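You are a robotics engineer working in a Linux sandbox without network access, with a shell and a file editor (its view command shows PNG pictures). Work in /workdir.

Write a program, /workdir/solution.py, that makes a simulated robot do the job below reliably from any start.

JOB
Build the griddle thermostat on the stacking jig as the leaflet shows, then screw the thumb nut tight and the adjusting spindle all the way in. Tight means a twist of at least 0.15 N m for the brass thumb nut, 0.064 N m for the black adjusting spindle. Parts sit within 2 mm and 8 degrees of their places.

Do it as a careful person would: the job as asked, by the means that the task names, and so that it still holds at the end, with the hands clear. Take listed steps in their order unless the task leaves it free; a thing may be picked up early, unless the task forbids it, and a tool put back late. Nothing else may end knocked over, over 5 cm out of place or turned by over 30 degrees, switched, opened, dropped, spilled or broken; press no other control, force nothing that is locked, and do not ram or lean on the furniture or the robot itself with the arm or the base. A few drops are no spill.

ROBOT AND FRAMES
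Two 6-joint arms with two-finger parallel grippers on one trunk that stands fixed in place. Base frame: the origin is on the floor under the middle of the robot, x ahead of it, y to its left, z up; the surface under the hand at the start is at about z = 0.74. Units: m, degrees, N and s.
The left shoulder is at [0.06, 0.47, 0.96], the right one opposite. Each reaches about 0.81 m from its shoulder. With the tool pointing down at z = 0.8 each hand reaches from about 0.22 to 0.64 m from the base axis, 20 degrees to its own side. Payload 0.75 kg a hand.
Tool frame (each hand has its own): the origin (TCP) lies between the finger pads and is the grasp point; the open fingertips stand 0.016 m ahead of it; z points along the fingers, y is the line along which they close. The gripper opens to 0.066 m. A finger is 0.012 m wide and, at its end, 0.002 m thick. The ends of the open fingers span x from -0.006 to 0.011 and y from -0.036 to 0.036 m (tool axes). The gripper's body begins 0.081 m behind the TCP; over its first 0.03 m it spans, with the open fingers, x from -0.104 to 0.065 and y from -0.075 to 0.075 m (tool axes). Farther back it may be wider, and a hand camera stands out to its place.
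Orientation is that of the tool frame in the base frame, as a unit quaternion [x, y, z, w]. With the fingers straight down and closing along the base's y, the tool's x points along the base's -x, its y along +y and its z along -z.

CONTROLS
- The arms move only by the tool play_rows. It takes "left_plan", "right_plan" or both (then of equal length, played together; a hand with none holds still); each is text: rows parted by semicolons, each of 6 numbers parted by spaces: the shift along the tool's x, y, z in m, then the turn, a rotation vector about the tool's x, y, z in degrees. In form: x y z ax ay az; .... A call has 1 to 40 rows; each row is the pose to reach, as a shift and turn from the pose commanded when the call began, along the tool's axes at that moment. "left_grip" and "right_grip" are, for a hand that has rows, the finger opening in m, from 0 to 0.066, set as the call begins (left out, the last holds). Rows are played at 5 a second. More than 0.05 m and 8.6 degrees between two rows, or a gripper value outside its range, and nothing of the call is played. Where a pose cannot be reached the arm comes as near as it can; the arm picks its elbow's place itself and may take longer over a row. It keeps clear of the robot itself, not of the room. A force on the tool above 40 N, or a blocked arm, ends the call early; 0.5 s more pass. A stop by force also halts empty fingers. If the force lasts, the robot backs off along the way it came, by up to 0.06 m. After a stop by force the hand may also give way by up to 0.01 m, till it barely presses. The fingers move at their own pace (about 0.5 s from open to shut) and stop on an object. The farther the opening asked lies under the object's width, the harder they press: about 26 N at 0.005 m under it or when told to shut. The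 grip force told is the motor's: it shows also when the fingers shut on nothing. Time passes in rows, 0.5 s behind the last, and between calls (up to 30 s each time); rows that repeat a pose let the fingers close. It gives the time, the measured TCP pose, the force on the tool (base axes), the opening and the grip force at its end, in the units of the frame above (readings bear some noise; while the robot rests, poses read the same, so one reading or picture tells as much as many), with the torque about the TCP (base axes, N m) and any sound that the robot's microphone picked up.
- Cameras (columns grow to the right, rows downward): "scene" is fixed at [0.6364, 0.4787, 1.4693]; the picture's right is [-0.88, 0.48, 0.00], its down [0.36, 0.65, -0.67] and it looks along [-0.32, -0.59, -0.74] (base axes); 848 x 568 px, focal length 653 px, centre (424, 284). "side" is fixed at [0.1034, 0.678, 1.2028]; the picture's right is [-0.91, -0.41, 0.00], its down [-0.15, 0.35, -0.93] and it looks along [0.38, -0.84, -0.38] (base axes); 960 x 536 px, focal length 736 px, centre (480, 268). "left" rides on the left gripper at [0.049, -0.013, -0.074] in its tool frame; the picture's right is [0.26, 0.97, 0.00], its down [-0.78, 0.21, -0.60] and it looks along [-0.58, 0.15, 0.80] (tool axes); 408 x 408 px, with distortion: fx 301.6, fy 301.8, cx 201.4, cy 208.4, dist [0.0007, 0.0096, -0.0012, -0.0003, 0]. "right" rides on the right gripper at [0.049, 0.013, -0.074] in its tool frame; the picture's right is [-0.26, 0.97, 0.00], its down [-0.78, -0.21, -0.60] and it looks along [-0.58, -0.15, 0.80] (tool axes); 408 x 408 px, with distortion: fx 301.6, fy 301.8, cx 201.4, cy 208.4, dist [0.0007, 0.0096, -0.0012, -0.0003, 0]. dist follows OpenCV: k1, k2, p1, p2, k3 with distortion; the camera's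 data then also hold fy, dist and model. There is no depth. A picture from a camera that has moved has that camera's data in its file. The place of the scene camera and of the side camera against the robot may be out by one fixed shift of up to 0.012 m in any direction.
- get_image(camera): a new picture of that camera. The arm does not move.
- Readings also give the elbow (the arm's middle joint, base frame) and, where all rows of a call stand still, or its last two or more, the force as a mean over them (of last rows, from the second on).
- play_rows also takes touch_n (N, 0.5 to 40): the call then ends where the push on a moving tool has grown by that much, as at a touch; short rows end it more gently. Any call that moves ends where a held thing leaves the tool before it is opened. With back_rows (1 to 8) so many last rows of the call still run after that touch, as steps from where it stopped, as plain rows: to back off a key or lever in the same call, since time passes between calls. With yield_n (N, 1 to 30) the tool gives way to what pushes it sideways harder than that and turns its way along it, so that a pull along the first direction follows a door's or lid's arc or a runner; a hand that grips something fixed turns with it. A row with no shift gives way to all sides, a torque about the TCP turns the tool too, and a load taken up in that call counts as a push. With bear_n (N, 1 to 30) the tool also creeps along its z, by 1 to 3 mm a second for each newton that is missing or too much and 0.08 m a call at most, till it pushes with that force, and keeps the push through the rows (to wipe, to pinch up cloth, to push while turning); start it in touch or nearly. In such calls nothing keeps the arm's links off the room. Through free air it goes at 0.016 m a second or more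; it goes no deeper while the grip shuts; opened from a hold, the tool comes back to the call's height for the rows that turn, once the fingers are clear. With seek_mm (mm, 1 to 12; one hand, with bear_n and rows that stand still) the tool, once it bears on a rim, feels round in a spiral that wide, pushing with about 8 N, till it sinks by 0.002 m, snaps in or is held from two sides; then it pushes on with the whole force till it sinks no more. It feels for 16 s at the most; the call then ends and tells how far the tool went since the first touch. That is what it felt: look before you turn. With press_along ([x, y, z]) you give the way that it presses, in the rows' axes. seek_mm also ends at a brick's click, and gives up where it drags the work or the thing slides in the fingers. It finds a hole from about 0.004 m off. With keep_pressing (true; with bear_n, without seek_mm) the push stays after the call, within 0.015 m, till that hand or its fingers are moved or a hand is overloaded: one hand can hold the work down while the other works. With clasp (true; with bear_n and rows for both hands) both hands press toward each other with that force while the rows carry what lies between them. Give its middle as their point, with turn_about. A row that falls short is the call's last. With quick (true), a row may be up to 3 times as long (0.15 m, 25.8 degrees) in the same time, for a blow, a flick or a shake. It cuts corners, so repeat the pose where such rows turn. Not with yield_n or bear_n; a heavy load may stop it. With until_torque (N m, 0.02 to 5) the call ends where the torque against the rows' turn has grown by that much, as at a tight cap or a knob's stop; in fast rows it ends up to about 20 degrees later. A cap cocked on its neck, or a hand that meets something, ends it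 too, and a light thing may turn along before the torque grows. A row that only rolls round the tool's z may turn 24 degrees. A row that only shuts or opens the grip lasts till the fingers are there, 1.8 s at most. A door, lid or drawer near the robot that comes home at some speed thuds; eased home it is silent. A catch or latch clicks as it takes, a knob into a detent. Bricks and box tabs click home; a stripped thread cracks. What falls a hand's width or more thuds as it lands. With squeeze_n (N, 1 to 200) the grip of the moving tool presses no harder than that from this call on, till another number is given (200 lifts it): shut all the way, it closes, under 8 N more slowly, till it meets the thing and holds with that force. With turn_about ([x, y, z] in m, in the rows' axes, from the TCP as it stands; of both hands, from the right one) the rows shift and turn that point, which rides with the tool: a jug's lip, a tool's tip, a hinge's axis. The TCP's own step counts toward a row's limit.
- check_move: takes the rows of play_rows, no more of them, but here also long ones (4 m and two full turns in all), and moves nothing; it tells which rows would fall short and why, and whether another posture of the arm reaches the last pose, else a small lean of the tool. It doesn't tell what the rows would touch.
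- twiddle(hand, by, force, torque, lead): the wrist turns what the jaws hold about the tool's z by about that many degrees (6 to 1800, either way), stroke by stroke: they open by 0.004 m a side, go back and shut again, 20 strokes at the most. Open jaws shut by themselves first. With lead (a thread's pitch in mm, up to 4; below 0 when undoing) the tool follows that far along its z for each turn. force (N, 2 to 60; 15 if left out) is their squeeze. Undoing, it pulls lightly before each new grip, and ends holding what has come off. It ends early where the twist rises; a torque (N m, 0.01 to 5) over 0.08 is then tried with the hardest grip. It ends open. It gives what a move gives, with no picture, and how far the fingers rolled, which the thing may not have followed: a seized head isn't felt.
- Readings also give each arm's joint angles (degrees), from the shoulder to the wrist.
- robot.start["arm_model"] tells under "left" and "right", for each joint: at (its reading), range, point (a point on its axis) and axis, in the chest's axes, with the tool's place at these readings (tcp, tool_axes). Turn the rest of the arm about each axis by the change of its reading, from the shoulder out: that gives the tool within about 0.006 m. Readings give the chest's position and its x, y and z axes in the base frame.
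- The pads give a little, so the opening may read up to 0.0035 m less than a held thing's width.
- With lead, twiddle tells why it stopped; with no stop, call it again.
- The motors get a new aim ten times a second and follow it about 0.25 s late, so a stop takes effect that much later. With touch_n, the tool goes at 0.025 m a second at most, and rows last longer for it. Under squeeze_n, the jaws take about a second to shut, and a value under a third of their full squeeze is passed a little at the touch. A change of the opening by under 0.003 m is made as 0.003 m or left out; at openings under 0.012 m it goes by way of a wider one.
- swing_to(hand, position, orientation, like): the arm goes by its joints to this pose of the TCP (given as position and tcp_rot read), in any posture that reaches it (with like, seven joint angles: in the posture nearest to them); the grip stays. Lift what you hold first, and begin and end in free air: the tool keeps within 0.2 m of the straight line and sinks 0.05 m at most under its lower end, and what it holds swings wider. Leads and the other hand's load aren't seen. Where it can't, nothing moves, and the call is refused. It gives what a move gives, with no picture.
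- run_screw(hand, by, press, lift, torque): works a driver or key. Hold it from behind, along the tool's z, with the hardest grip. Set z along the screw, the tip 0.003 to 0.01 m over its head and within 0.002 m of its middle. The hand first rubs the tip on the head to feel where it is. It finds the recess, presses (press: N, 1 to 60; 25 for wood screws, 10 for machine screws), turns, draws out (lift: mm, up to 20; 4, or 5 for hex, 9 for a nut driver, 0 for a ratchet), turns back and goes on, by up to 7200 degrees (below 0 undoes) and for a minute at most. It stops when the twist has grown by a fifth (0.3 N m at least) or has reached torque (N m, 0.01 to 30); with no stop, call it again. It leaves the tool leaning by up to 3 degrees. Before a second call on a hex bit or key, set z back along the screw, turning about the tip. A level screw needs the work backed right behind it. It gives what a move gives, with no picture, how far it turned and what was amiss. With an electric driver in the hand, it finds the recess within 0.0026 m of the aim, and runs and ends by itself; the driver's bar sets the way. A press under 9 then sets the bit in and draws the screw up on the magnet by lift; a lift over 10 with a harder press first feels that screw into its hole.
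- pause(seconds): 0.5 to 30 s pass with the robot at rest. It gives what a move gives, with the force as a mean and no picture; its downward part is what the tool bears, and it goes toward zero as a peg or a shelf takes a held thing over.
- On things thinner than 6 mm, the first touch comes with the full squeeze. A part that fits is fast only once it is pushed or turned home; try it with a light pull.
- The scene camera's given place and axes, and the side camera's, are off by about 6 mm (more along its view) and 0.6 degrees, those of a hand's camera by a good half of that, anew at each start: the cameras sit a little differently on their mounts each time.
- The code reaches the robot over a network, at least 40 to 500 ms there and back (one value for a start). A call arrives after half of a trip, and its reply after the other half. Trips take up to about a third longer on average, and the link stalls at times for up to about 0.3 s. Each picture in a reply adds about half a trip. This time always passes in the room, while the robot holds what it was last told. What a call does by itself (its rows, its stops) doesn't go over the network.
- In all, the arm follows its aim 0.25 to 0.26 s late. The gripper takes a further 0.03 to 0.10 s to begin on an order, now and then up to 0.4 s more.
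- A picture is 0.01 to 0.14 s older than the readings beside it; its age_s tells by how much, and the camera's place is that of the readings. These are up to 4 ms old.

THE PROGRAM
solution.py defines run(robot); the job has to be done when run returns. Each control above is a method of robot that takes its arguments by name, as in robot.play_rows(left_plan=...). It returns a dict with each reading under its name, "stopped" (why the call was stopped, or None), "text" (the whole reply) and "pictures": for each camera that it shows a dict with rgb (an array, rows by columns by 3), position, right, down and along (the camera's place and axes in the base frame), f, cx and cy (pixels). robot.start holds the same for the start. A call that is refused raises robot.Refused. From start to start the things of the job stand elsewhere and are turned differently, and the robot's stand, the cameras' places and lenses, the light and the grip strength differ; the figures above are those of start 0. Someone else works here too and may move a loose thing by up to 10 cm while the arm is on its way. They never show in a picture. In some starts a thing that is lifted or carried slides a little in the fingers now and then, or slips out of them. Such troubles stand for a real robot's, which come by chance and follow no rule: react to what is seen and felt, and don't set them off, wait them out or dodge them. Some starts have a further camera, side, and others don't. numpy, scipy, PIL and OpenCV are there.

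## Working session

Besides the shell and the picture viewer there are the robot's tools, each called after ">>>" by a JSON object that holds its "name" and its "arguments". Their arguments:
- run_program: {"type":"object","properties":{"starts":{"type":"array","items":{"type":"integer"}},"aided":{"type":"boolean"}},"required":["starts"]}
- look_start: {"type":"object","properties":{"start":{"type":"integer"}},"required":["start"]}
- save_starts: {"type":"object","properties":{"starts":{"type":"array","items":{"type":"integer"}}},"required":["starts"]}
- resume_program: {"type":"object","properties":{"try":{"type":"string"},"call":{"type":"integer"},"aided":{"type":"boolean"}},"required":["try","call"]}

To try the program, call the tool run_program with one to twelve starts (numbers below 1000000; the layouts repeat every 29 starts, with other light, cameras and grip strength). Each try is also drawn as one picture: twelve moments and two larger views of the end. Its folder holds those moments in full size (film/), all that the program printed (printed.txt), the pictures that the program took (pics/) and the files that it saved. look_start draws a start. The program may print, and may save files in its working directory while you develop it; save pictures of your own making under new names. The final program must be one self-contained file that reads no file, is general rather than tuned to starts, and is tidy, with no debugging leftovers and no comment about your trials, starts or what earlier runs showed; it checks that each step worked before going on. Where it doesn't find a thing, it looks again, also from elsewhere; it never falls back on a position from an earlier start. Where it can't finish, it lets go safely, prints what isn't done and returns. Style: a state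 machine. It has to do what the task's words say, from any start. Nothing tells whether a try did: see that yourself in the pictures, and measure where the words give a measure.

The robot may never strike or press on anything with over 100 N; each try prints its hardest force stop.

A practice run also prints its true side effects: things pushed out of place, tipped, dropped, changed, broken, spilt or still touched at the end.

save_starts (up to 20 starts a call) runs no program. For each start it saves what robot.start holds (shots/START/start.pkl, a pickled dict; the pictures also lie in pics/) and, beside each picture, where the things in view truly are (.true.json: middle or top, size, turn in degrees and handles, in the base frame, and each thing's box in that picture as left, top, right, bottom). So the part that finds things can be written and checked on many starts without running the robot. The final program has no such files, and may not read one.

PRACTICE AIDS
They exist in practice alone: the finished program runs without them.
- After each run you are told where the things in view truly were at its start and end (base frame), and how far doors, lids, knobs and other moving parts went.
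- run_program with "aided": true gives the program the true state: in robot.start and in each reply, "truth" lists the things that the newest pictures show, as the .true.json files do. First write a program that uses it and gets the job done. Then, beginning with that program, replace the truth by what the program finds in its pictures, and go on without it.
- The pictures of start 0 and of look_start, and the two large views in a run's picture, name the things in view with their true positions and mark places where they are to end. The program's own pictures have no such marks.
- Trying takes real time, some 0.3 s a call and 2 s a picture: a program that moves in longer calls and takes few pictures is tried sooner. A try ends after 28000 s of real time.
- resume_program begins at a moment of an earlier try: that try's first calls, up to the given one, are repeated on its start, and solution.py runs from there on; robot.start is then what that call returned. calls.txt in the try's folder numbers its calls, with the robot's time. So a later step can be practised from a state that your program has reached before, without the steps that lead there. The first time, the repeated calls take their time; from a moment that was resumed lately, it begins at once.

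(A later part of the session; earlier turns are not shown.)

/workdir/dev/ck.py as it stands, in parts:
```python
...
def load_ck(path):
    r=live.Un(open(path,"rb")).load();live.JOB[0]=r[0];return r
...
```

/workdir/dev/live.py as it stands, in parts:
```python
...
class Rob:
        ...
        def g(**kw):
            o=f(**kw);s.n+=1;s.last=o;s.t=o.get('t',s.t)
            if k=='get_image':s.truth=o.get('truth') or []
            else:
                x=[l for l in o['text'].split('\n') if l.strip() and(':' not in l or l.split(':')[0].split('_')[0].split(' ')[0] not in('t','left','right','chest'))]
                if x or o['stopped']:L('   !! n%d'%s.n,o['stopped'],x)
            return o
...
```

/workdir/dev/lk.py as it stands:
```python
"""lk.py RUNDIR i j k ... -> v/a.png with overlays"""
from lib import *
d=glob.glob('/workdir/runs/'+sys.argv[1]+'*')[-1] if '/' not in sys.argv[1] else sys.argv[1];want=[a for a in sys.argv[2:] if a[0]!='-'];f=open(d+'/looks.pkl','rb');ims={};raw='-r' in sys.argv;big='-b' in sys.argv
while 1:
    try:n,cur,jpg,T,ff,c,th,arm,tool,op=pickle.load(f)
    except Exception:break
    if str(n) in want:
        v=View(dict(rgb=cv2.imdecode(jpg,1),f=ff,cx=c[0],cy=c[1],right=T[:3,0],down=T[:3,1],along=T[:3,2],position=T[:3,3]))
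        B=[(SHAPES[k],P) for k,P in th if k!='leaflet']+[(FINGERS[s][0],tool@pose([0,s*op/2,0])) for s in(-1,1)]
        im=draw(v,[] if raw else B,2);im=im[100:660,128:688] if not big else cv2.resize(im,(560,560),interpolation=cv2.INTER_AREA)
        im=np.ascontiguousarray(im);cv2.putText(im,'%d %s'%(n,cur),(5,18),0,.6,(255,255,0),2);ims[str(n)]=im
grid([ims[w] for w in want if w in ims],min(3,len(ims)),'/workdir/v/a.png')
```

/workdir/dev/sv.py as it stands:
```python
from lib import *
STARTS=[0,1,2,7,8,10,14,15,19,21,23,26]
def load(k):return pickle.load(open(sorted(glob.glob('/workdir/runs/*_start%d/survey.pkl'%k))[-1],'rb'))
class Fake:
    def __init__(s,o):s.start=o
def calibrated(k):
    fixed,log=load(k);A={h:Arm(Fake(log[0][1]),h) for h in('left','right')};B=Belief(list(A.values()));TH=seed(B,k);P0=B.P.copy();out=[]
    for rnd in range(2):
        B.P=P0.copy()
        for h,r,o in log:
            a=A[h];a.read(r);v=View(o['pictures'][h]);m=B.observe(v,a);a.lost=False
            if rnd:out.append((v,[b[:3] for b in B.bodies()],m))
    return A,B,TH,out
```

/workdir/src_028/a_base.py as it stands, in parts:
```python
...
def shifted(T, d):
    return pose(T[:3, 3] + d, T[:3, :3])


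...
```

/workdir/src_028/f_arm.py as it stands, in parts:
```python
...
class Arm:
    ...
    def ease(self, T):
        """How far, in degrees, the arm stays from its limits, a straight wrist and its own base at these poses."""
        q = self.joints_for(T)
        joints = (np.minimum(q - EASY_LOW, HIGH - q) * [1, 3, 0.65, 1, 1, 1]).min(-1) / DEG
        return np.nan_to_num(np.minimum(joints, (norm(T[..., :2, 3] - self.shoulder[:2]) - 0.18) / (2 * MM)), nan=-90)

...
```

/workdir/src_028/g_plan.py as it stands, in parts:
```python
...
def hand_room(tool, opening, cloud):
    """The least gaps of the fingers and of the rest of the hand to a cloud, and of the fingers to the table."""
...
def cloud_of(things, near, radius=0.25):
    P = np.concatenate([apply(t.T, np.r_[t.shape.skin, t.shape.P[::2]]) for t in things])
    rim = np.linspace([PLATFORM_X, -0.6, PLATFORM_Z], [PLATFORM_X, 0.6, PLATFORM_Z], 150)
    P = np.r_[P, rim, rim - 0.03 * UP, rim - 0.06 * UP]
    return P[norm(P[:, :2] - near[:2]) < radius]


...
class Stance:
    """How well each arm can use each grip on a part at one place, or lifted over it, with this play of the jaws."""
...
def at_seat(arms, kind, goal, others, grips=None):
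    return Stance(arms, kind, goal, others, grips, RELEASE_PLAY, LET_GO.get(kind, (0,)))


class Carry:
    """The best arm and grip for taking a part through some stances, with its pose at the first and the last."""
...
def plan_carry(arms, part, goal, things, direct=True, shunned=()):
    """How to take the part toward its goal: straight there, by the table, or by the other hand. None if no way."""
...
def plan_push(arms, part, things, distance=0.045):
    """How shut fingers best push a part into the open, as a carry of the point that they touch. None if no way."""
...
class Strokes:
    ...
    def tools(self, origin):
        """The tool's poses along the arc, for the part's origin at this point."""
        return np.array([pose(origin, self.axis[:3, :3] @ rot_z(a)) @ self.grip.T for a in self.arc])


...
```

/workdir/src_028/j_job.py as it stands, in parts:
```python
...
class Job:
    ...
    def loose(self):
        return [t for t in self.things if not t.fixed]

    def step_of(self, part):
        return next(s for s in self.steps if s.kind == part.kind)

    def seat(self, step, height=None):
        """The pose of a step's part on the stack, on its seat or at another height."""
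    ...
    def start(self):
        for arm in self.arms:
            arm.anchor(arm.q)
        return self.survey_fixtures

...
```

View /workdir/v/a.png

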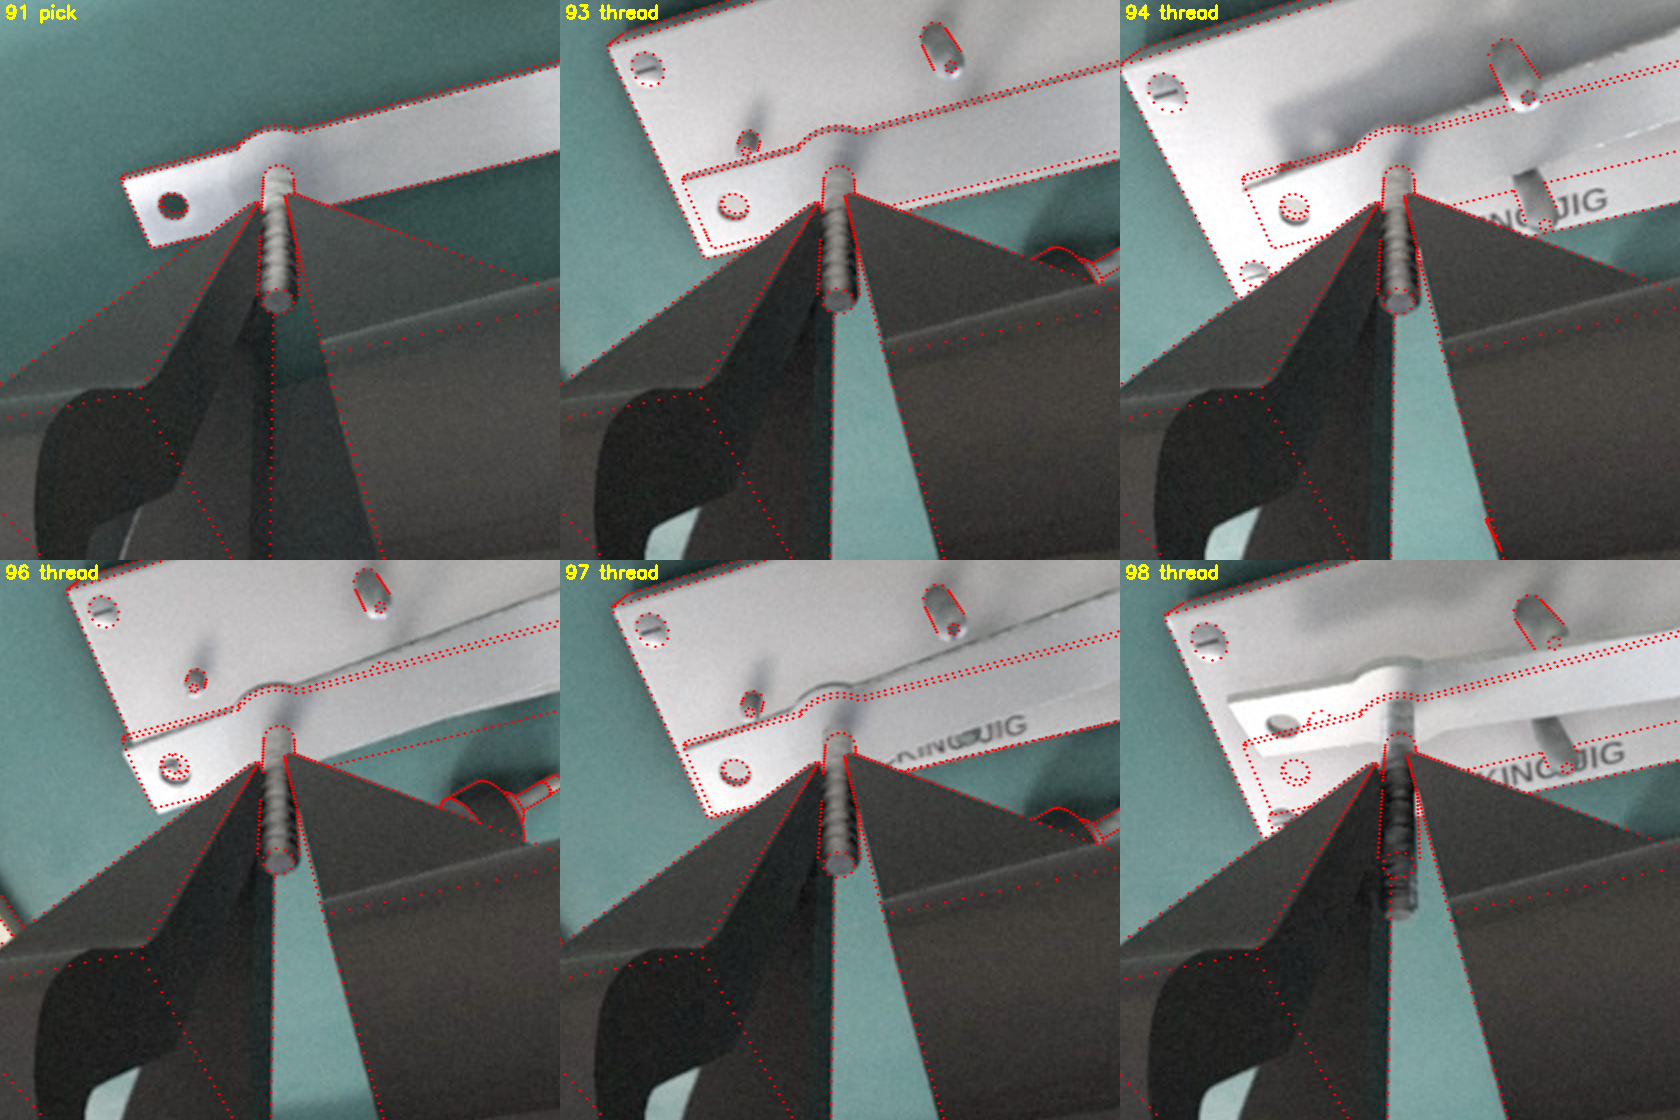

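```bash
cd /workdir && cat src/f_arm.py
```

```text
# ---------------------------------------------------------------- the arms

UPPER_ARM, FOREARM, HAND, ELBOW_SET = 0.30588, 0.3, 0.19975, 11.31 * DEG
LOW = np.array([-175, -104, 18, -175, -105, -175]) * DEG
HIGH = np.array([175, 70, 178, 175, 126, 175]) * DEG
EASY_LOW = np.array([-175, -104, 18, -175, 8, -175]) * DEG
FULL_OPEN = 0.066
STRETCHED = 42 * DEG


class Stuck(Exception):
    """A move could not be made as it was planned."""


def fading(shift, out, bend):
    """Toward full stretch, the offset of an arm's base fades from its readings. Gives the change, and the elbow's turn."""
    full = np.sum(out * shift, -1) / (FOREARM * np.sin(bend / 2)) + 1e-9
    turn = np.clip(full, -8 * DEG, 8 * DEG)
    return (turn / full - 1)[..., None] * shift - out * (turn ** 2 * FOREARM / 4)[..., None], turn


def elbow_cosine(wrist):
    return (norm(wrist) ** 2 - UPPER_ARM ** 2 - FOREARM ** 2) / (2 * UPPER_ARM * FOREARM)


class Arm:
    """One arm: its readings, what is known of their errors, and moves that allow for sag and friction."""

    JOINT_DOUBT = np.array([1.5, 1.5, 2, 3, 3, 3]) * DEG
    LOCAL_DOUBT = spread_of(0.4, 0.1)
    DOUBT = np.r_[JOINT_DOUBT, spread_of(8, 0.5), spread_of(3.5, 0.5), LOCAL_DOUBT]

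    def __init__(self, robot, name):
        self.robot, self.name = robot, name
        self.side = s = 1 if name == 'left' else -1
        self.shoulder = np.array([0.06, 0.47 * s, 0.96])
        axes = np.array([[0.256 * s, 0.9667, 0], [-0.7756, 0.2052 * s, -0.597], [-0.577, 0.153 * s, 0.802]])
        u, _, vt = np.linalg.svd(axes.T)
        self.mount = pose([0.0486, -0.013 * s, -0.0738], u @ vt)
        self.offset, self.base, self.local = np.zeros(6), pose(self.shoulder), np.zeros(6)
        self.shift, self.stretch_doubt = np.zeros(3), spread_of(0.3, 0.01)
        self.belief, self.q = None, None
        self.read(robot.start)
        self.aim = self.q.copy()

    # The geometry.

    def chain(self, q):
        """The joints' places and axes and the tool's pose, from the shoulder."""
        s = self.side
        A = rot_z(-s * q[0])
        elbow = A @ rot_y(q[1] + ELBOW_SET)[:, 2] * UPPER_ARM
        B = A @ rot_y(q[1] + q[2])
        wrist = elbow + B[:, 2] * FOREARM
        C = B @ rot_z(-s * q[3])
        R = C @ rot_y(q[4]) @ rot_z(-s * q[5])
        return (np.array([0 * UP, 0 * UP, elbow, elbow, wrist, wrist]),
                np.array([-s * UP, A[:, 1], A[:, 1], -s * B[:, 2], C[:, 1], -s * R[:, 2]]),
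                pose(wrist + R[:, 2] * HAND, R))

    def stretch(self, q):
        """The direction from the shoulder to the wrist, and the elbow's bend."""
        return unit(self.chain(q + self.offset)[0][4]), q[2] + self.offset[2] - ELBOW_SET

    def tool_at(self, q):
        faded = fading(self.shift, *self.stretch(q))[0]
        return nudged(self.base @ shifted(self.chain(q + self.offset)[2], faded), self.local)

    def joints_for(self, T):
        """The readings at which the tool truly has this pose, or these poses; not a number out of reach."""
        back = inv(self.base)
        R = back[:3, :3] @ rot_exp(-self.local[3:]) @ T[..., :3, :3]
        wrist = apply(back, T[..., :3, 3] - self.local[:3]) - R[..., 2] * HAND
        true_bend, faded, turn = np.arccos(np.minimum(elbow_cosine(wrist + self.shift), 1)), 0, 8 * DEG
        for _ in range(3):
            faded, turn = fading(self.shift, unit(wrist), np.maximum(true_bend + turn, DEG))
        wrist = wrist - faded
        c = np.where(true_bend > 0, elbow_cosine(wrist), 1)
        turn, bend = np.arctan2(wrist[..., 1], wrist[..., 0]), np.arccos(np.where(np.abs(c) < 1, c, np.nan))
        lift = (np.arctan2(norm(wrist[..., :2]), wrist[..., 2])
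                - np.arctan2(FOREARM * np.sin(bend), UPPER_ARM + FOREARM * c))
        across = np.stack([-np.sin(turn), np.cos(turn), 0 * turn], -1)
        along = cross(across, UP) * np.sin(lift + bend)[..., None] + UP * np.cos(lift + bend)[..., None]
        M = np.stack([cross(across, along), across, along], -2) @ R
        s = -self.side
        q = np.stack([s * turn, lift - ELBOW_SET, bend + ELBOW_SET, s * np.arctan2(M[..., 1, 2], M[..., 0, 2]),
                      np.arccos(np.clip(M[..., 2, 2], -1, 1)), s * np.arctan2(M[..., 2, 1], -M[..., 2, 0])], -1)
        return wrap(q - self.offset)

    def ease(self, T):
        """How far, in degrees, the arm stays from its limits, a straight wrist and its own base at these poses."""
        q = self.joints_for(T)
        joints = (np.minimum(q - EASY_LOW, HIGH - q) * [1, 3, 0.65, 1, 1, 1]).min(-1) / DEG
        return np.nan_to_num(np.minimum(joints, (norm(T[..., :2, 3] - self.shoulder[:2]) - 0.18) / (2 * MM)), nan=-90)

    def finger_pose(self, side):
        return self.tool @ pose([0, side * self.opening / 2, 0])

    @property
    def camera(self):
        return self.tool @ self.mount

    # The unknowns, as the belief handles them.

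    def state(self):
        return self.offset, self.base, self.mount, self.local

    def set(self, state, d):
        self.offset, self.base = state[0] + d[:6], nudged(state[1], d[6:12])
        self.mount, self.local = nudged(state[2], d[12:18]), state[3] + d[18:]
        self.tool = self.tool_at(self.q)

    def effect(self, point):
        places, axes, _ = self.chain(self.q + self.offset)
        axes = axes @ self.base[:3, :3].T
        joints = np.c_[cross(axes, point - apply(self.base, places)), axes].T
        return np.c_[joints, lever(point - self.base[:3, 3]), np.zeros((6, 6)), lever(point - self.tool[:3, 3])]

    def camera_effect(self, point, size):
        A = np.zeros((6, size))
        A[:, self.at] = self.effect(point)
        A[:, self.at[12:18]] = lever(point - self.camera[:3, 3]) @ both(self.tool[:3, :3])
        return A

    # Readings and moves.

    def read(self, reply):
        """Takes the joint angles, refined by the finer reading of the tool's pose."""
        q = np.delete(reply[self.name + '_joint angles'], 2) * DEG
        told = pose(reply[self.name + '_position'] - self.shoulder,
                    Rotation.from_quat(reply[self.name + '_tcp_rot']).as_matrix())
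        places, axes, T = self.chain(q)
        weight = 1 / spread_of(0.03, 0.04)
        J = np.c_[cross(axes, T[:3, 3] - places), axes].T * weight[:, None]
        q = q + np.linalg.solve(J.T @ J + np.eye(6) / (0.04 * DEG) ** 2, J.T @ (gap(told, T) * weight))
        if self.belief:
            was, now = np.maximum(STRETCHED - np.array([self.q[2], q[2]]), 0) / DEG
            keep = np.exp(-norm(q - self.q) / (40 * DEG) - abs(now - was) / 40)
            self.local = self.local * keep
            self.belief.fade(self.at[18:], keep, self.LOCAL_DOUBT + now * self.stretch_doubt)
        self.q, self.tool, self.reply = q, self.tool_at(q), reply
        self.opening = reply[self.name + '_opening']

    def give(self, q):
        """For each joint: the aim's lead that bears the arm's weight, and the lead that friction takes."""
        places, axes, T = self.chain(q)
        elbow, wrist = places[2], places[4]
        masses = ((0.8, elbow * 0.7, 2), (0.7, elbow + (wrist - elbow) * 0.6, 4), (0.75, apply(T, [0, 0, -0.115]), 6))
        load = sum(np.sum(axes * cross(at - places, -9.81 * m * UP), 1) * (np.arange(6) < n) for m, at, n in masses)
        sag = -load * np.array([0, 0.17, 0.16, 0.55, 0.55, 0])
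        friction = np.array([0.25, 0.15, 0.15, 0.12, 0.12, 0.35]) + np.abs(load) * np.array([0, 0.087, 0.09, 0, 0, 0])
        return sag * DEG, friction * DEG

    def told(self, q):
        return shifted(self.chain(q)[2], self.shoulder)

    def anchor(self, q):
        """Commands these joints outright, so that the pose from which rows count is known."""
        aim = np.clip(q + self.give(q)[0], LOW + 0.01, HIGH - 0.01)
        T = self.told(aim)
        self.read(self.robot.swing_to(hand=self.name, position=T[:3, 3].tolist(),
                                      orientation=Rotation.from_matrix(T[:3, :3]).as_quat().tolist(),
                                      like=np.insert(aim / DEG, 2, 0).tolist()))
        self.aim = aim

    def between(self, start, end):
        """Aims that lead to the end by steps no longer than a row may be."""
        d, middle = gap(self.told(end), self.told(start)), (start + end) / 2
        if norm(d[:3]) < 0.048 and norm(d[3:]) < 8.3 * DEG and np.abs(end - start).max() < 20 * DEG:
            return [end]
        return self.between(start, middle) + self.between(middle, end)

    def play(self, aims, grip=None, **options):
        """Plays joint aims as rows."""
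        steps = [self.aim]
        for aim in np.clip(aims, LOW + 0.005, HIGH - 0.005):
            steps += self.between(steps[-1], aim)
        if grip is not None:
            options[self.name + '_grip'] = float(np.clip(grip, 0, FULL_OPEN))
        for k in range(1, len(steps), 40):
            back = inv(self.told(self.aim))
            rows = [back @ self.told(q) for q in steps[k:k + 40]]
            plan = ';'.join(' '.join('%.6f' % v for v in np.r_[T[:3, 3], rot_log(T[:3, :3]) / DEG]) for T in rows)
            self.read(self.robot.play_rows(**{self.name + '_plan': plan}, **options))
            self.aim, stopped = steps[k:k + 40][-1], self.reply['stopped']
            if stopped or np.abs(self.q - self.aim).max() > 12 * DEG:
                self.anchor(self.q)
                raise Stuck(stopped or 'the %s arm did not follow' % self.name)

    def follow(self, path, grip=None, wait=0, rest=True, **options):
        """Takes the joints along a path, after some rows of waiting. With rest, they are left so as not to creep."""
        aims, last = [self.aim] * wait, self.q
        for q in path:
            sag, friction = self.give(q)
            aims.append(q + sag + friction * np.clip((q - last) / (0.04 * DEG), -1, 1))
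            last = q
        aims += [aims[-1]] * 2
        if rest and last[2] > 38 * DEG:
            aims.append(last + sag)
        self.play(aims, grip, **options)

    def path_through(self, tools):
        path = self.joints_for(np.array(tools))
        if not np.abs(np.diff(np.r_[[self.q], path], axis=0)).max() < 50 * DEG:
            raise Stuck('out of reach')
        return path

    def glide(self, T, step=0.008, **options):
        """Takes the tool along a straight line."""
        d = gap(T, self.tool)
        n = int(max(norm(d[:3]) / step, norm(d[3:]) / (5 * DEG))) + 1
        self.follow(self.path_through([nudged(self.tool, d * k / n) for k in range(1, n + 1)]), **options)

    def jaws(self, opening, **options):
        self.play([self.aim] * 4, opening, **options)

    def view(self):
        view = View(self.robot.get_image(camera=self.name)['pictures'][self.name])
        view.T = self.camera
        return view
```

```bash
cd /workdir && grep -n "def fading" -A22 src/*.py | cut -d- -f3- | head -40; for r in 028_start90 028_start93 028_start102 028_start107 028_start110 027_start*; do for d in runs/$r; do [ -f $d/log.txt ] && { echo $d; awk '/== route.* bracket bracket/{f=1} /== check/{if(f)exit} f' $d/log.txt | grep -E "carry|glide|dip" | cut -c1-130 | head -6; }; done; done 2>/dev/null | head -60
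```

```text
src/f_arm.py:15:def fading(shift, out, bend):
    """Toward full stretch, the offset of an arm's base fades from its readings. Gives the change, and the elbow's turn."""
    full = np.sum(out * shift, -1) / (FOREARM * np.sin(bend / 2)) + 1e-9
    turn = np.clip(full, -8 * DEG, 8 * DEG)
    return (turn / full - 1)[..., None] * shift - out * (turn ** 2 * FOREARM / 4)[..., None], turn


def elbow_cosine(wrist):
    return (norm(wrist) ** 2 - UPPER_ARM ** 2 - FOREARM ** 2) / (2 * UPPER_ARM * FOREARM)


class Arm:
    """One arm: its readings, what is known of their errors, and moves that allow for sag and friction."""

    JOINT_DOUBT = np.array([1.5, 1.5, 2, 3, 3, 3]) * DEG
    LOCAL_DOUBT = spread_of(0.4, 0.1)
    DOUBT = np.r_[JOINT_DOUBT, spread_of(8, 0.5), spread_of(3.5, 0.5), LOCAL_DOUBT]

    def __init__(self, robot, name):
        self.robot, self.name = robot, name
        self.side = s = 1 if name == 'left' else -1
        self.shoulder = np.array([0.06, 0.47 * s, 0.96])
        axes = np.array([[0.256 * s, 0.9667, 0], [-0.7756, 0.2052 * s, -0.597], [-0.577, 0.153 * s, 0.802]])
runs/028_start90
   carry goal right score 0.2 tip [-0.1 0.1 19.6] z [ 0.    0.14 -0.99] w6 to [492.2 -59.4 754.3] y-90
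    glide n104 r err [-0.6 -0.0 -0.0 -0.0 0.1 0.1] F [1.4 2.4 -1.5] op 4.4 ease 29
    glide n107 r err [-0.5 -0.8 -0.9 -0.2 0.2 -0.1] F [-3.8 -4.0 -1.6] op 4.4 ease 18
    glide n109 r err [-0.5 -0.2 -0.2 -0.0 0.0 -0.1] F [2.7 1.2 -0.6] op 4.4 ease 18
    glide n111 r err [0.7 -2.4 -2.6 -0.3 0.2 -0.2] F [4.7 5.3 -1.5] op 4.4 ease 19
    dip True trims 5 [-0.5 -0.4 -4.8] F [-2.2 -3.2 1.4]
runs/028_start93
   carry table right score -0.3 tip [-0.4 0.2 18.3] z [ 0.24 -0.24 -0.94] w6 to [598.0 -133.9 740.0] y120
    glide n101 r err [0.1 0.4 -0.1 0.2 -0.2 0.1] F [7.0 5.1 0.1] op 4.3 ease 15
    glide n105 r err [-0.6 0.3 -2.4 -0.1 0.1 0.1] F [6.1 3.2 -2.0] op 4.3 ease 18
    glide n106 r err [-2.0 -0.6 -1.7 -0.2 0.3 0.2] F [-6.1 -2.5 -0.6] op 4.3 ease 18
    glide n107 r err [-0.0 0.4 2.3 -0.1 0.0 0.2] F [-7.4 -3.9 0.8] op 4.3 ease 18
    glide n109 r err [0.3 -0.4 1.6 -0.0 -0.3 -0.0] F [0.6 0.9 -0.1] op 12.5 ease 17
runs/028_start102
   carry goal right score -0.3 tip [-0.4 -0.1 19.0] z [-0.33 -0.09 -0.94] w6 to [493.8 -62.3 754.1] y-90
    glide n102 r err [-1.3 -1.1 -0.6 -0.2 0.2 0.2] F [-1.9 -1.5 -1.3] op 4.4 ease 49
    glide n105 r err [0.2 -1.7 -1.2 -0.3 0.1 0.2] F [-4.6 -3.3 -3.3] op 4.4 ease 23
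    glide n107 r err [-1.3 -1.0 -2.0 -0.1 0.3 0.2] F [2.6 1.9 -2.3] op 4.4 ease 23
    glide n109 r err [-0.5 -0.1 -1.5 0.0 0.0 0.1] F [4.4 2.9 -2.3] op 4.4 ease 24
    dip True trims 6 [-0.4 -0.4 -1.9] F [2.2 1.1 1.1]
runs/028_start107
   carry goal right score 0.2 tip [0.3 0.0 20.1] z [-0.14  0.   -0.99] w6 to [484.9 -106.2 754.1] y-90
    glide n103 r err [0.4 -0.1 1.8 0.0 -0.2 0.1] F [-0.2 -1.1 -1.8] op 4.2 ease 17
    glide n107 r err [-0.8 -1.4 -1.4 -0.3 0.3 0.4] F [-4.7 -4.0 -1.6] op 4.2 ease 29
    glide n109 r err [0.6 -1.9 -0.8 -0.2 0.2 -0.0] F [0.4 -1.1 -1.1] op 4.2 ease 29
    glide n111 r err [0.8 -1.0 0.4 -0.0 0.3 -0.0] F [-0.9 0.9 -1.7] op 4.2 ease 29
    dip True trims 6 [-0.7 -0.7 -3.7] F [-2.0 -1.5 1.3]
runs/028_start110
   carry goal left score -1.2 tip [-0.1 0.3 19.9] z [ 0.32  0.56 -0.77] w6 to [591.0 -8.8 754.1] y-90
    glide n105 l err [-0.1 0.4 -0.3 0.1 0.1 -0.0] F [3.0 -1.1 -1.0] op 4.0 ease 38
    glide n109 l err [-0.4 1.3 -2.2 0.2 0.3 0.0] F [-2.8 2.4 -0.4] op 4.0 ease 18
    glide n111 l err [-0.8 1.7 -1.4 0.1 0.5 0.3] F [-6.4 6.6 -0.4] op 4.0 ease 18
    glide n113 l err [0.1 0.4 0.0 -0.1 0.2 0.4] F [1.7 -2.1 -1.6] op 4.0 ease 18
    dip True trims 6 [-0.4 -0.2 -4.6] F [-7.7 7.4 2.8]
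runs/027_start59
   carry goal right score -0.3 tip [0.6 -0.1 18.7] z [-0.34  0.09 -0.94] w6 to [488.3 -3.0 754.2] y-89
    glide n110 r err [-0.1 0.7 0.2 0.2 0.1 0.2] F [1.4 0.9 0.0] op 4.4 ease 33
    glide n114 r err [1.1 -1.0 -1.0 -0.1 -0.1 0.1] F [5.1 5.7 -0.9] op 4.4 ease 21
    glide n116 r err [-0.8 -1.3 -1.0 -0.1 0.1 0.1] F [-1.4 -1.7 -1.8] op 4.4 ease 21
    glide n118 r err [0.8 -1.3 -0.8 -0.1 0.0 -0.1] F [1.8 1.0 -0.9] op 4.4 ease 21
    dip True trims 2 [-0.4 -0.3 -3.9] F [-6.4 -6.3 2.2]
runs/027_start60
   carry goal right score -0.8 tip [0.7 -0.0 20.2] z [-0.48  0.13 -0.87] w6 to [542.6 -11.7 754.0] y-90
    glide n106 r err [0.1 -0.1 0.1 -0.1 0.1 -0.0] F [-1.6 -0.6 -1.1] op 4.6 ease 22
    glide n109 r err [0.2 -0.7 -2.4 -0.1 0.0 -0.1] F [5.4 4.5 -2.1] op 4.6 ease 19
    glide n111 r err [-1.6 -0.7 -4.4 -0.0 0.4 -0.1] F [3.5 3.2 -2.4] op 4.6 ease 20
    glide n113 r err [-0.7 -0.2 -0.5 -0.2 -0.0 0.0] F [0.0 1.6 -2.7] op 4.6 ease 20
    dip True trims 5 [-1.1 -0.7 -4.0] F [-8.1 -4.2 1.5]
runs/027_start62
   carry goal right score -2.3 tip [-1.4 -0.0 19.1] z [-0.24  0.   -0.97] w6 to [487.4 -7.8 754.2] y-90
    glide n101 r err [-0.9 -0.1 0.1 0.1 0.1 0.1] F [0.3 -0.2 -4.6] op 4.2 ease 13
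    glide n104 r err [-2.2 -2.7 -8.8 -0.6 0.6 0.0] F [-3.9 -3.7 -0.5] op 4.2 ease 12
    glide n106 r err [0.4 0.2 0.8 0.1 -0.2 0.2] F [-6.5 -5.4 0.7] op 4.2 ease 13
    glide n108 r err [0.4 -0.5 -3.2 -0.0 -0.1 0.2] F [10.1 10.1 -2.0] op 4.2 ease 13
    dip True trims 1 [-0.8 -0.9 -4.0] F [0.3 0.7 1.6]
runs/027_start67
   carry goal right score -0.3 tip [-0.0 -0.4 19.6] z [-0.17  0.3  -0.94] w6 to [496.7 -8.6 754.1] y-90
    glide n105 r err [0.4 -0.2 -0.4 -0.1 -0.1 -0.1] F [1.5 0.7 -0.4] op 4.6 ease 45
    glide n109 r err [-1.4 -1.1 -1.7 -0.2 0.3 0.0] F [-4.7 -5.4 -2.2] op 4.6 ease 16
```

```bash
cd /workdir/dev && grep -E "^    look" ../runs/028_start100/log.txt | head -12 | cut -c1-150; ls ../runs/028_start100 | head -20; cat t30.py; cat ck.py; cat lay.py
```

```text
    look 85 l cam [0.3 0.1 -0.1 0.1 -0.0 0.1] part [0.0 0.0 0.0 0.0 0.0 0.0] 
    look 86 l cam [-0.2 0.3 0.0 0.0 -0.0 0.0] part [0.0 0.0 0.0 0.0 0.0 0.0] 
    look 87 l cam [0.3 -0.0 -0.1 0.1 -0.0 0.0] part [0.0 0.0 0.0 0.0 0.0 0.0] 
    look 88 l cam [-0.2 0.2 0.1 0.0 -0.0 0.0] part [0.0 0.0 0.0 0.0 0.0 0.0] 
    look 89 l cam [0.1 0.0 -0.4 0.0 -0.0 -0.0] part [0.1 0.0 -0.0 -0.1 -0.1 0.0] *spind 0.55
    look 90 l cam [0.2 -0.2 -0.0 0.0 0.0 -0.0] part [0.0 0.1 0.0 -0.3 -0.0 -0.0] *spind 0.57
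    look 91 l cam [0.3 -0.3 -0.0 0.0 -0.0 0.0] part [0.0 0.0 0.0 0.0 0.0 0.0] 
    look 92 l cam [-0.1 -0.1 0.1 -0.0 -0.0 -0.0] part [0.0 0.0 0.0 0.0 0.0 0.0] 
    look 93 l cam [0.2 -0.3 -0.1 0.0 -0.0 0.0] part [0.0 0.0 0.0 0.0 0.0 0.0] 
    look 94 l cam [-0.1 -0.1 0.1 -0.0 -0.0 -0.0] part [0.0 0.0 0.0 0.0 0.0 0.0] 
    look 95 l cam [0.3 0.0 -0.4 0.0 -0.0 0.0] part [-0.0 0.0 0.1 0.2 0.3 -0.2] *spind 0.58
    look 96 l cam [0.0 -0.2 0.1 0.0 0.0 -0.0] part [-0.0 0.0 0.0 0.0 0.1 -0.1] *spind 0.58
calls.txt
ck107_choose.pkl
ck124_choose.pkl
ck140_choose.pkl
ck156_choose.pkl
ck172_choose.pkl
ck188_choose.pkl
ck204_choose.pkl
ck220_choose.pkl
ck236_choose.pkl
ck252_choose.pkl
ck268_choose.pkl
film
film.png
log.txt
looks.pkl
pics
printed.txt
solution.py
from lay import *
print(len(HOUSING))
for a in sys.argv[1:]:
    k,n=map(int,a.split(':')[:2]);A,TH,c,goal=upto(k,n)
    if a.count(':')>1:c=[t for t in TH if t.kind==a.split(':')[2]]
    for p in c:
        O=[t for t in TH if t is not p];B=Stance(A,p.kind,p.T,O);print(k,p.kind,np.round(p.T[:3,3],3));C=Carry(Stance(A,p.kind,p.T,O))
        if C.score>-12:print('  ok',tell(C,Stance(A,p.kind,p.T,O)) if 0 else C.score);continue
        out=[]
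        for at in np.argwhere(B.scores>-99):
            T=B.tools[at[1],at[2]];g=B.grips[at[1]];w=g.width+PICK_PLAY
            r={t.kind:np.min([hand_room(shifted(T,h*MM*UP),w,cloud_of([t],p.T[:3,3])) for h in(2,14)],0)*1e3 for t in O}
            f=min(r,key=lambda k:r[k][0]);h=min(r,key=lambda k:r[k][1])
            out.append((min(r[f][0],r[h][1]-5,r[f][2]),'%s z%s x%.1f s%.1f ease %.0f/%.0f fingers %s %.1f rest %s %.1f table %.1f'%(A[at[0]].name,np.round(T[:3,2],2),T[2,0],B.scores[tuple(at)],A[at[0]].ease(T),A[at[0]].ease(shifted(T,.07*UP)),f,r[f][0],h,r[h][1],r[f][2])))
        for o in sorted(out)[::-1][:8]:print('   ',o[1])
"""helpers: load checkpoints and looks offline"""
import live
from lib import *
def load_ck(path):
    r=live.Un(open(path,"rb")).load();live.JOB[0]=r[0];return r
def looks(run):
    f=open('/workdir/runs/'+run+'/looks.pkl','rb')
    while 1:
        try:yield pickle.load(f)
        except Exception:return
def view_of(l):
    n,cur,jpg,T,ff,c,th,arm,tool,op=l[:10]
    return View(dict(rgb=cv2.imdecode(jpg,1),f=ff,cx=c[0],cy=c[1],right=T[:3,0],down=T[:3,1],along=T[:3,2],position=T[:3,3]))
from builtins import print
"""layout(k) -> arms, things (true poses), loose"""
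from sv import *
STACK=(('bracket',0),('bimetal',2.5),('tube',3.7),('ring',3.7),('brass',11.7),('ring',12.8),('copper',20.8),('ring',21.9),('bridge',30.1),('nut',32.57),('spindle',23.7))
def tp(t,k):
    T=true_pose(t);n=NAMES[t['name']];sh=SHAPES[n];c=np.array(t['centre'])
    if n=='bridge' and t['tilt']>3:
        R={7:rot_x(-42*DEG),14:rot_x(-34*DEG),26:rot_y(13*DEG),17:rot_y(10*DEG),24:rot_y(8*DEG)}.get(k,rot_x(np.pi)@rot_y(11*DEG));R=rot_z(t['yaw']*DEG)@R;T=pose(c-R@sh.centre,R)
    if n=='tube' and t['tilt']>45:R=rot_z((t['yaw']-90)*DEG)@rot_y(np.pi/2);T=pose(c-R@sh.centre,R)
    return T
st=pickle.load(open('/workdir/shots/0/start.pkl','rb'))
def layout(k):
    A=[Arm(Fake(st),h) for h in('left','right')];off=np.r_[SHIFT.get(k,(0,0)),0];Rm=rot_z(-np.pi/2)
    TH=[Thing(n,pose(p+off,Rm)) for n,p in(('jig',(0.492,-0.008,0.754)),('rack',(0.472,0.176,0.74)),('tray',(0.492,-0.230,0.74)))]
    lf=[t for f in glob.glob(f'/workdir/shots/{k}/pics/*.true.json') for t in json.load(open(f))['things'] if t['name']=='leaflet']
    if lf:TH.append(Thing('leaflet',pose(lf[0]['centre'][:2]+[.74],rot_z(lf[0]['yaw']*DEG))))
    G=Ground(TH[:3]);loose=[Thing(NAMES[t['name']],tp(t,k)) for t in truth(k)]
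    for t in loose:t.own[2,3]-=G.gaps(t.shape,t.T[None])[0]
    return A,TH+loose,loose
def upto(k,n):
    """state just before step n"""
    A,TH,loose=layout(k)
    for i,(kind,z) in enumerate(STACK):
        c=[t for t in loose if t.kind==kind];goal=TH[0].T@pose([44*MM*(kind=='spindle'),0,z*MM])
        if i==n:return A,TH,c,goal
        if c:loose.remove(c[0]);c[0].own=goal;c[0].fixed=True
def tell(c,S):
    g=c.grip;i=S.grips.index(g);a=S.arms.index(c.arm);j=S.scores[a,i].argmax();T=S.tools[i,j];S.check(a,i)
    return '%s tip %s z %s w%.0f worth %.1f | score %.1f ease %.0f/%.0f room %s lift %.0f'%(c.arm.name,np.round(apply(g.T,TIP)*1e3,1),np.round(T[:3,2],2),g.width*1e3,g.worth,S.scores[a,i,j],c.arm.ease(T),c.arm.ease(shifted(T,.07*UP)),np.round(np.array(hand_room(shifted(T,.002*UP),g.width+S.play,S.cloud))*1e3,1),(S.poses[j]-S.poses[0])[2,3]*1e3)
```

```bash
cd /workdir && sed -n 95,299p src/h_search.py
```

```text
class Ground:
    """The height of the table and of what is fixed on it."""

    def __init__(self, fixtures):
        self.z = np.full((1200, 600), TABLE_Z, np.float32)
        tops = [apply(t.T, solid.rim) for t in fixtures for solid in t.shape.solids]
        for P in sorted(tops, key=lambda P: P[:, 2].max()):
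            outline = cv2.convexHull(((P - CELLS[0, 0])[:, :2] / MM * 8).astype(np.int32))
            cv2.fillConvexPoly(self.z, outline, float(P[:, 2].max()), shift=3)
        self.z = cv2.erode(self.z, np.ones((4, 4), np.uint8))

    def under(self, P):
        at = np.clip((P - CELLS[0, 0])[..., :2] / MM + 1, 0, (599, 1199)).astype(int)
        return self.z[at[..., 1], at[..., 0]]

    def gaps(self, shape, poses):
        """How far the shape floats over the ground at each pose."""
        P = spread_over(poses, shape.P[::3])
        return (P[..., 2] - self.under(P)).min(1)


class Find:
    """A pose at which a thing may be, and how well the pictures' colours and edges bear it out."""

    def __init__(self, search, T, edges, sigma):
        self.kind, self.T, self.sigma = search.kind, T, sigma
        total, self.weight = np.ravel(search.weigh(T[None]))
        self.colour = total / (self.weight + 10)
        adrift = max(abs(search.ground.gaps(search.shape, T[None])[0]) - 1.5 * MM, 0)
        hidden = max(0.7 - max(search.shares(T)), 0) * (not search.large)
        self.edges = edges - min(40 * adrift, 0.2) - hidden
        overturned = self.kind not in TWO_ENDED and T[2, 2] < (-0.5 if self.kind in ROUND else 0.5)
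        unusual = int(sigma is search.ASKEW) + int(overturned)
        self.worth = self.edges + 0.5 * min(self.colour, 0.3) + 0.25 * self.colour - 0.03 * unusual


class Search:
    """Looks for one kind of thing in some sights: by colour all over the table, then by its edges."""

    AT_REST, ASKEW = spread_of((3, 3, 0.15), (0.2, 0.2, 7)), spread_of((3, 3, 2), (16, 16, 7))

    def __init__(self, kind, sights, things, random):
        self.kind, self.shape, self.sights, self.things, self.random = kind, SHAPES[kind], sights, things, random
        self.fixtures = [t for t in things if t.ground]
        self.large, self.ground = kind not in GRIPS, Ground(self.fixtures)
        pick = random.permutation(len(self.shape.skin))[:240]
        self.P, self.N, self.stuff = self.shape.skin[pick], self.shape.skin_normal[pick], self.shape.skin_stuff[pick]
        self.sign = np.ones(len(pick))
        if kind in FIXTURES:
            around = self.shape.solids[0].corner[..., 1, :].reshape(-1, 3)[[0, 1, 3, 2, 0]]
            around = around + 0.012 * np.sign(around - around[:4].mean(0))
            around = np.concatenate([np.linspace(a, b, 20) for a, b in zip(around, around[1:])])
            self.P[::3], self.N[::3], self.sign[::3] = random.permutation(around), UP, -1

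    def weigh(self, poses, count=240):
        """For each pose: the sum of what the pixels say for it, and the weight of those pixels."""
        P, middle = spread_over(poses, self.P[:count]), spread_over(poses, [self.shape.centre])[:, 0]
        total, weight = np.zeros(len(poses)), np.zeros(len(poses))
        for sight in self.sights:
            view = sight.view
            eye = view.T[:3, 3] - middle
            near = np.flatnonzero(view.shows(view.project(middle), -view.f * self.shape.reach / norm(eye).min()))
            if len(near):
                facing = np.maximum((unit(eye[near])[:, None] @ poses[near, :3, :3])[:, 0] @ self.N[:count].T, 0)
                at = sight.pixels(P[near])
                total[near] += (facing * sight.odds[(self.stuff[:count],) + at]) @ self.sign[:count] / 100
                weight[near] += (facing * sight.clear[at]).sum(1)
        return total, weight

    def rate(self, poses, count=240):
        total, weight = np.concatenate([self.weigh(poses[k:k + 4000], count) for k in range(0, len(poses), 4000)], 1)
        return total / np.sqrt((weight + 0.1 * count) * 0.25 * count)

    def shares(self, T):
        """How much of the thing each sight could show."""
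        return [sight.clear[sight.pixels(apply(T, self.P))].mean() for sight in self.sights]

    def seeds(self, stuff, height):
        """Points at which the sights agree that this stuff shows, taken from many places."""
        allowed = smoothed(footprint([t for t in self.things if t.kind == 'leaflet']), 0.02) == 0
        if self.large:
            allowed[1::2], allowed[:, 1::2] = False, False
        raised = cv2.dilate(self.ground.under(CELLS), np.ones((5, 5))) - TABLE_Z
        highest = np.where(raised > MM, raised + 0.009, MM)
        points = np.concatenate([CELLS[allowed & (lift < highest)] + UP * (height - TABLE_Z + lift)
                                 for lift in np.arange(0, 0.05, 0.008)])
        votes = sum(s.odds[(stuff,) + s.pixels(points)].astype(int) for s in self.sights)
        points = points[np.argsort(-votes)[:np.count_nonzero(votes > 20)]]
        tile = (points[:, :2] // (0.064 if self.large else 0.024)) @ (1, 100)
        rank = np.zeros(len(points))
        for k in np.unique(tile):
            rank[tile == k] = np.arange(np.count_nonzero(tile == k))
        return points[np.argsort(rank + 0.02 * np.arange(len(points)))[:1500 if self.large else 300]]

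    def rough(self, rest, stuff):
        """The best poses on a grid, all resting alike, that stand clear of each other."""
        skin = self.shape.skin[self.shape.skin_stuff == stuff]
        anchor = skin[norm(skin - (skin.mean(0) + rest[2, :3] * self.shape.reach * 0.2)).argmin()]
        grid = self.seeds(stuff, apply(rest, anchor)[2])
        if not len(grid):
            return []
        upright = self.kind in ROUND and abs(rest[2, 2]) > 0.95
        yaws = np.arange(0, 1 if upright else 360, 18 if self.kind in ROUND else 10) * DEG
        poses = np.array([pose(R=rot_z(a) @ rest[:3, :3]) @ pose(-anchor) for a in yaws])[None].repeat(len(grid), 0)
        poses[..., :3, 3] += grid[:, None]
        poses = poses.reshape(-1, 4, 4)
        score = self.rate(poses, 60)
        ends = spread_over(poses, self.shape.centre + np.outer((-0.5, 0.5), (self.shape.reach, 0, 0)))
        found = []
        while len(found) < 5 and score.max() > 0.03:
            best = score.argmax()
            found.append(poses[best])
            score[norm((ends - ends[best])[..., :2]).max(1) < self.shape.reach * 0.7] = 0
        return found

    def closer(self, T, sigma, axes=None):
        """Improves a pose by colour, with ever narrower random trials: on the ground, or along the given axes."""
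        spread = sigma * (1 + self.large * np.array([1.5, 1.5, 0, 0, 0, 0]))
        frame = both(np.eye(3) if axes is None else axes)
        for _ in range(6 if sigma is self.AT_REST else 8):
            own = self.random.normal(size=(100, 6)) * spread
            own[0] = 0
            d, centre = own @ frame.T, apply(T, self.shape.centre)
            poses = np.tile(T, (100, 1, 1))
            poses[:, :3, :3] = Rotation.from_rotvec(d[:, 3:]).as_matrix() @ T[:3, :3]
            poses[:, :3, 3] = centre + d[:, :3] - poses[:, :3, :3] @ self.shape.centre
            if axes is None:
                poses[:, 2, 3] -= self.ground.gaps(self.shape, poses)
            best = np.argsort(-self.rate(poses))[:14]
            T = nudged_about(T, centre, d[best].mean(0))
            spread = 0.6 * own[best].std(0) + 0.35 * spread
        return poses[best[0]]

    def fit(self, T, sigma, axes=np.eye(3)):
        """Fits a pose to the pictures' edges, and gives the match (0 to 1)."""
        centre = apply(T, self.shape.centre)
        ranked = sorted((norm(s.view.T[:3, 3] - centre) / share, k)
                        for k, (s, share) in enumerate(zip(self.sights, self.shares(T))) if share > 0.3)
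        sights = [self.sights[k] for _, k in ranked[:4]]
        others = [(t.shape, t.T) for t in self.fixtures if norm(t.T[:3, 3] - centre) < t.shape.reach + 0.06]
        prior = both(axes) @ np.diag(sigma ** -2.0) @ both(axes).T
        d, match, weight = np.zeros(6), 0.0, 0.0
        for spreads in ((7, 5.5, 4),) * self.large + ((3, 2.2, 1.6), (1.3, 1, 0.9, 0.9)):
            traces = [Trace(s.view, self.shape, nudged_about(T, centre, d), others) for s in sights]
            for sight, trace in zip(sights, traces):
                trace.weight = trace.weight * sight.clear[sight.pixels(trace.P)]
            for spread in spreads:
                H, g, match, weight = prior, -prior @ d, 0.0, 0.0
                for trace in (t for t in traces if t.weight.sum() > 5):
                    trace.place(nudged_about(T, centre, d))
                    offset, trust = trace.measure(spread)
                    J = trace.jacobian(centre + d[:3])
                    weighted = J.T * (trust * 0.2 / spread ** 2)
                    H, g = H + weighted @ J, g + weighted @ offset
                    match, weight = match + trace.match @ trace.weight, weight + trace.weight.sum()
                d = d + np.linalg.solve(H, g)
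        return nudged_about(T, centre, d), match / (weight + 10)

    def refine(self, T):
        return [Find(self, *self.fit(self.closer(T, sigma), sigma), sigma)
                for sigma in ((self.AT_REST,) if self.large else (self.AT_REST, self.ASKEW))]

    def mistakes(self):
        """The turns about its middle after which the thing looks much the same."""
        if self.kind in TWO_ENDED + ('leaflet',):
            return []
        turns = [rot_x(np.pi)] if self.kind in ROUND else [rot_z(np.pi)]
        if self.kind in STRIPS:
            turns += [rot_x(a * DEG) for a in (180, 35, -35)]
        return [turned_about(pose(), self.shape.centre, R) for R in turns]

    def finds(self, hints=()):
        """The likely places of this kind of thing, the best first."""
        found = [f for T in hints for f in self.refine(T)]
        for stuff in np.flatnonzero(np.bincount(self.stuff) > 0.15 * len(self.stuff)):
            starts = [T for rest in RESTS[self.kind] for T in self.rough(rest, stuff)]
            rates = self.rate(np.array(starts)) if starts else np.zeros(0)
            for k in np.argsort(-rates)[:4 if self.large else 6]:
                if rates[k] > 0.3 * rates.max():
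                    found += self.refine(starts[k])
        best = max(found, key=lambda f: f.worth, default=None)
        for turn in self.mistakes() if best else ():
            found += self.refine(best.T @ turn)
        return sorted(found, key=lambda f: -f.worth)


class LeafletSearch(Search):
    """Looks for the leaflet, which stands behind the work and faces the robot, by its lower rim."""

    def __init__(self, kind, sights, things, random):
        super().__init__(kind, sights, [], random)
        foot, top = self.shape.solids[0].corner[1, 0]
        across, up = random.uniform(-1, 1, 240) * foot[0], random.uniform(0, 0.15, 240)
        up[0::4], up[1::4] = 0.02, 0
        across[2::4] = np.sign(across[2::4]) * (foot[0] + 0.016)
        across[3::4] = np.sign(across[3::4]) * (foot[0] - 0.016)
        self.P = foot + (top - foot) * up[:, None]
        self.P[:, 0], self.P[1::4, 1] = across, foot[1] - 0.008
        self.sign[1::4], self.sign[2::4] = -1, -1
        self.N[:] = unit(UP - [0, 1, 0])

    def rough(self, rest, stuff):
        places = itertools.product(np.arange(0.6, 1, 0.012), np.arange(-0.3, 0.31, 0.03), np.arange(-114, -65, 4))
        poses = np.array([pose([x, y, 0], rot_z(yaw * DEG)) @ rest for x, y, yaw in places])
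        return [poses[self.rate(poses, 64).argmax()]]
```

```bash
cd /workdir/dev && cat > t33.py <<'E'
"""t33.py CK : why no grip for the job's next part at a checkpoint"""
from ck import *
from sv import Fake
st=pickle.load(open('/workdir/shots/0/start.pkl','rb'))
live.R=live.Rob(Fake(st)) if 0 else None
job,_=load_ck(sys.argv[1]);kind=sys.argv[2]
A=job.arms;TH=job.things;p=[t for t in job.loose() if t.kind==kind][0]
print(p.T)
O=[t for t in TH if t is not p];B=Stance(A,p.kind,p.T,O);C=Carry(Stance(A,p.kind,p.T,O));print('pick score',C.score)
out=[]
for at in np.argwhere(B.scores>-99):
    T=B.tools[at[1],at[2]];g=B.grips[at[1]];w=g.width+PICK_PLAY
    r={t.kind:np.min([hand_room(shifted(T,h*MM*UP),w,cloud_of([t],p.T[:3,3])) for h in(2,14)],0)*1e3 for t in O}
    f=min(r,key=lambda k:r[k][0]);h=min(r,key=lambda k:r[k][1])
    out.append((min(r[f][0],r[h][1]-5,r[f][2]),'%s z%s x%.1f s%.1f ease %.0f/%.0f fingers %s %.1f rest %s %.1f table %.1f'%(A[at[0]].name,np.round(T[:3,2],2),T[2,0],B.scores[tuple(at)],A[at[0]].ease(T),A[at[0]].ease(shifted(T,.07*UP)),f,r[f][0],h,r[h][1],r[f][2])))
for o in sorted(out)[::-1][:12]:print('   ',o[1])
step=job.step_of(p);c=plan_carry(A,p,job.seat(step),TH,step is job.steps[0]);print(c and (c.route,c.score))
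E=at_seat(A,p.kind,job.seat(step),O);print('seat score',Carry(E).score)
u=plan_push(A,p,TH);print(u and (u.score,u.arm.name,u.start[:3,3],u.to[:3,3],u.grip.T[:3,2]))
E
OPENBLAS_NUM_THREADS=1 python3 t33.py ../runs/028_start100/ck124_choose.pkl spindle; OPENBLAS_NUM_THREADS=1 python3 lk.py 028_start100 85 86 89 90 -b
```

```text
[[ 0.   -0.64  0.77  0.52]
 [-0.32  0.72  0.61 -0.  ]
 [-0.95 -0.25 -0.2   0.76]
 [ 0.    0.    0.    1.  ]]
pick score -9.164326626656134
    right z[ 0.26  0.58 -0.78] x-0.5 s-2.9 ease 24/24 fingers jig 4.4 rest jig 6.8 table 4.0
    right z[ 0.34  0.46 -0.82] x-0.5 s-1.8 ease 23/23 fingers jig 0.5 rest jig 9.7 table 7.3
    right z[ 0.43  0.34 -0.84] x0.5 s-3.8 ease 11/9 fingers jig -1.1 rest jig 9.5 table 11.0
    right z[ 0.43  0.34 -0.84] x-0.5 s-1.4 ease 22/21 fingers jig -1.1 rest jig 13.3 table 11.0
    right z[ 0.52  0.23 -0.82] x0.5 s-1.3 ease 19/14 fingers jig -1.4 rest jig 14.0 table 7.3
    right z[ 0.52  0.23 -0.82] x-0.5 s-1.8 ease 20/20 fingers jig -1.4 rest jig 17.7 table 7.5
    right z[ 0.65  0.39 -0.65] x-0.7 s-6.2 ease 8/12 fingers jig -1.5 rest jig 3.3 table 7.1
    right z[ 0.19  0.68 -0.7 ] x-0.4 s-5.9 ease 24/26 fingers jig 8.2 rest jig 3.2 table 1.3
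    left z[ 0.04 -0.48 -0.87] x0.3 s-3.7 ease 11/14 fingers jig -2.0 rest rack 24.9 table 5.0
    left z[ 0.04 -0.48 -0.87] x-0.3 s-2.5 ease 14/15 fingers jig -2.0 rest rack 26.8 table 4.7
    left z[ 0.18 -0.38 -0.91] x-0.1 s-2.3 ease 19/18 fingers jig -2.2 rest rack 33.7 table 5.3
    left z[ 0.18 -0.38 -0.91] x0.1 s-1.8 ease 19/17 fingers jig -2.2 rest rack 32.0 table 5.7
None
seat score 0.16666666666666746
(np.float64(-2.18290149070526), 'left', array([0.52, 0.03, 0.75]), array([ 0.55, -0.02,  0.75]), array([ 0.25, -0.43, -0.87]))
```

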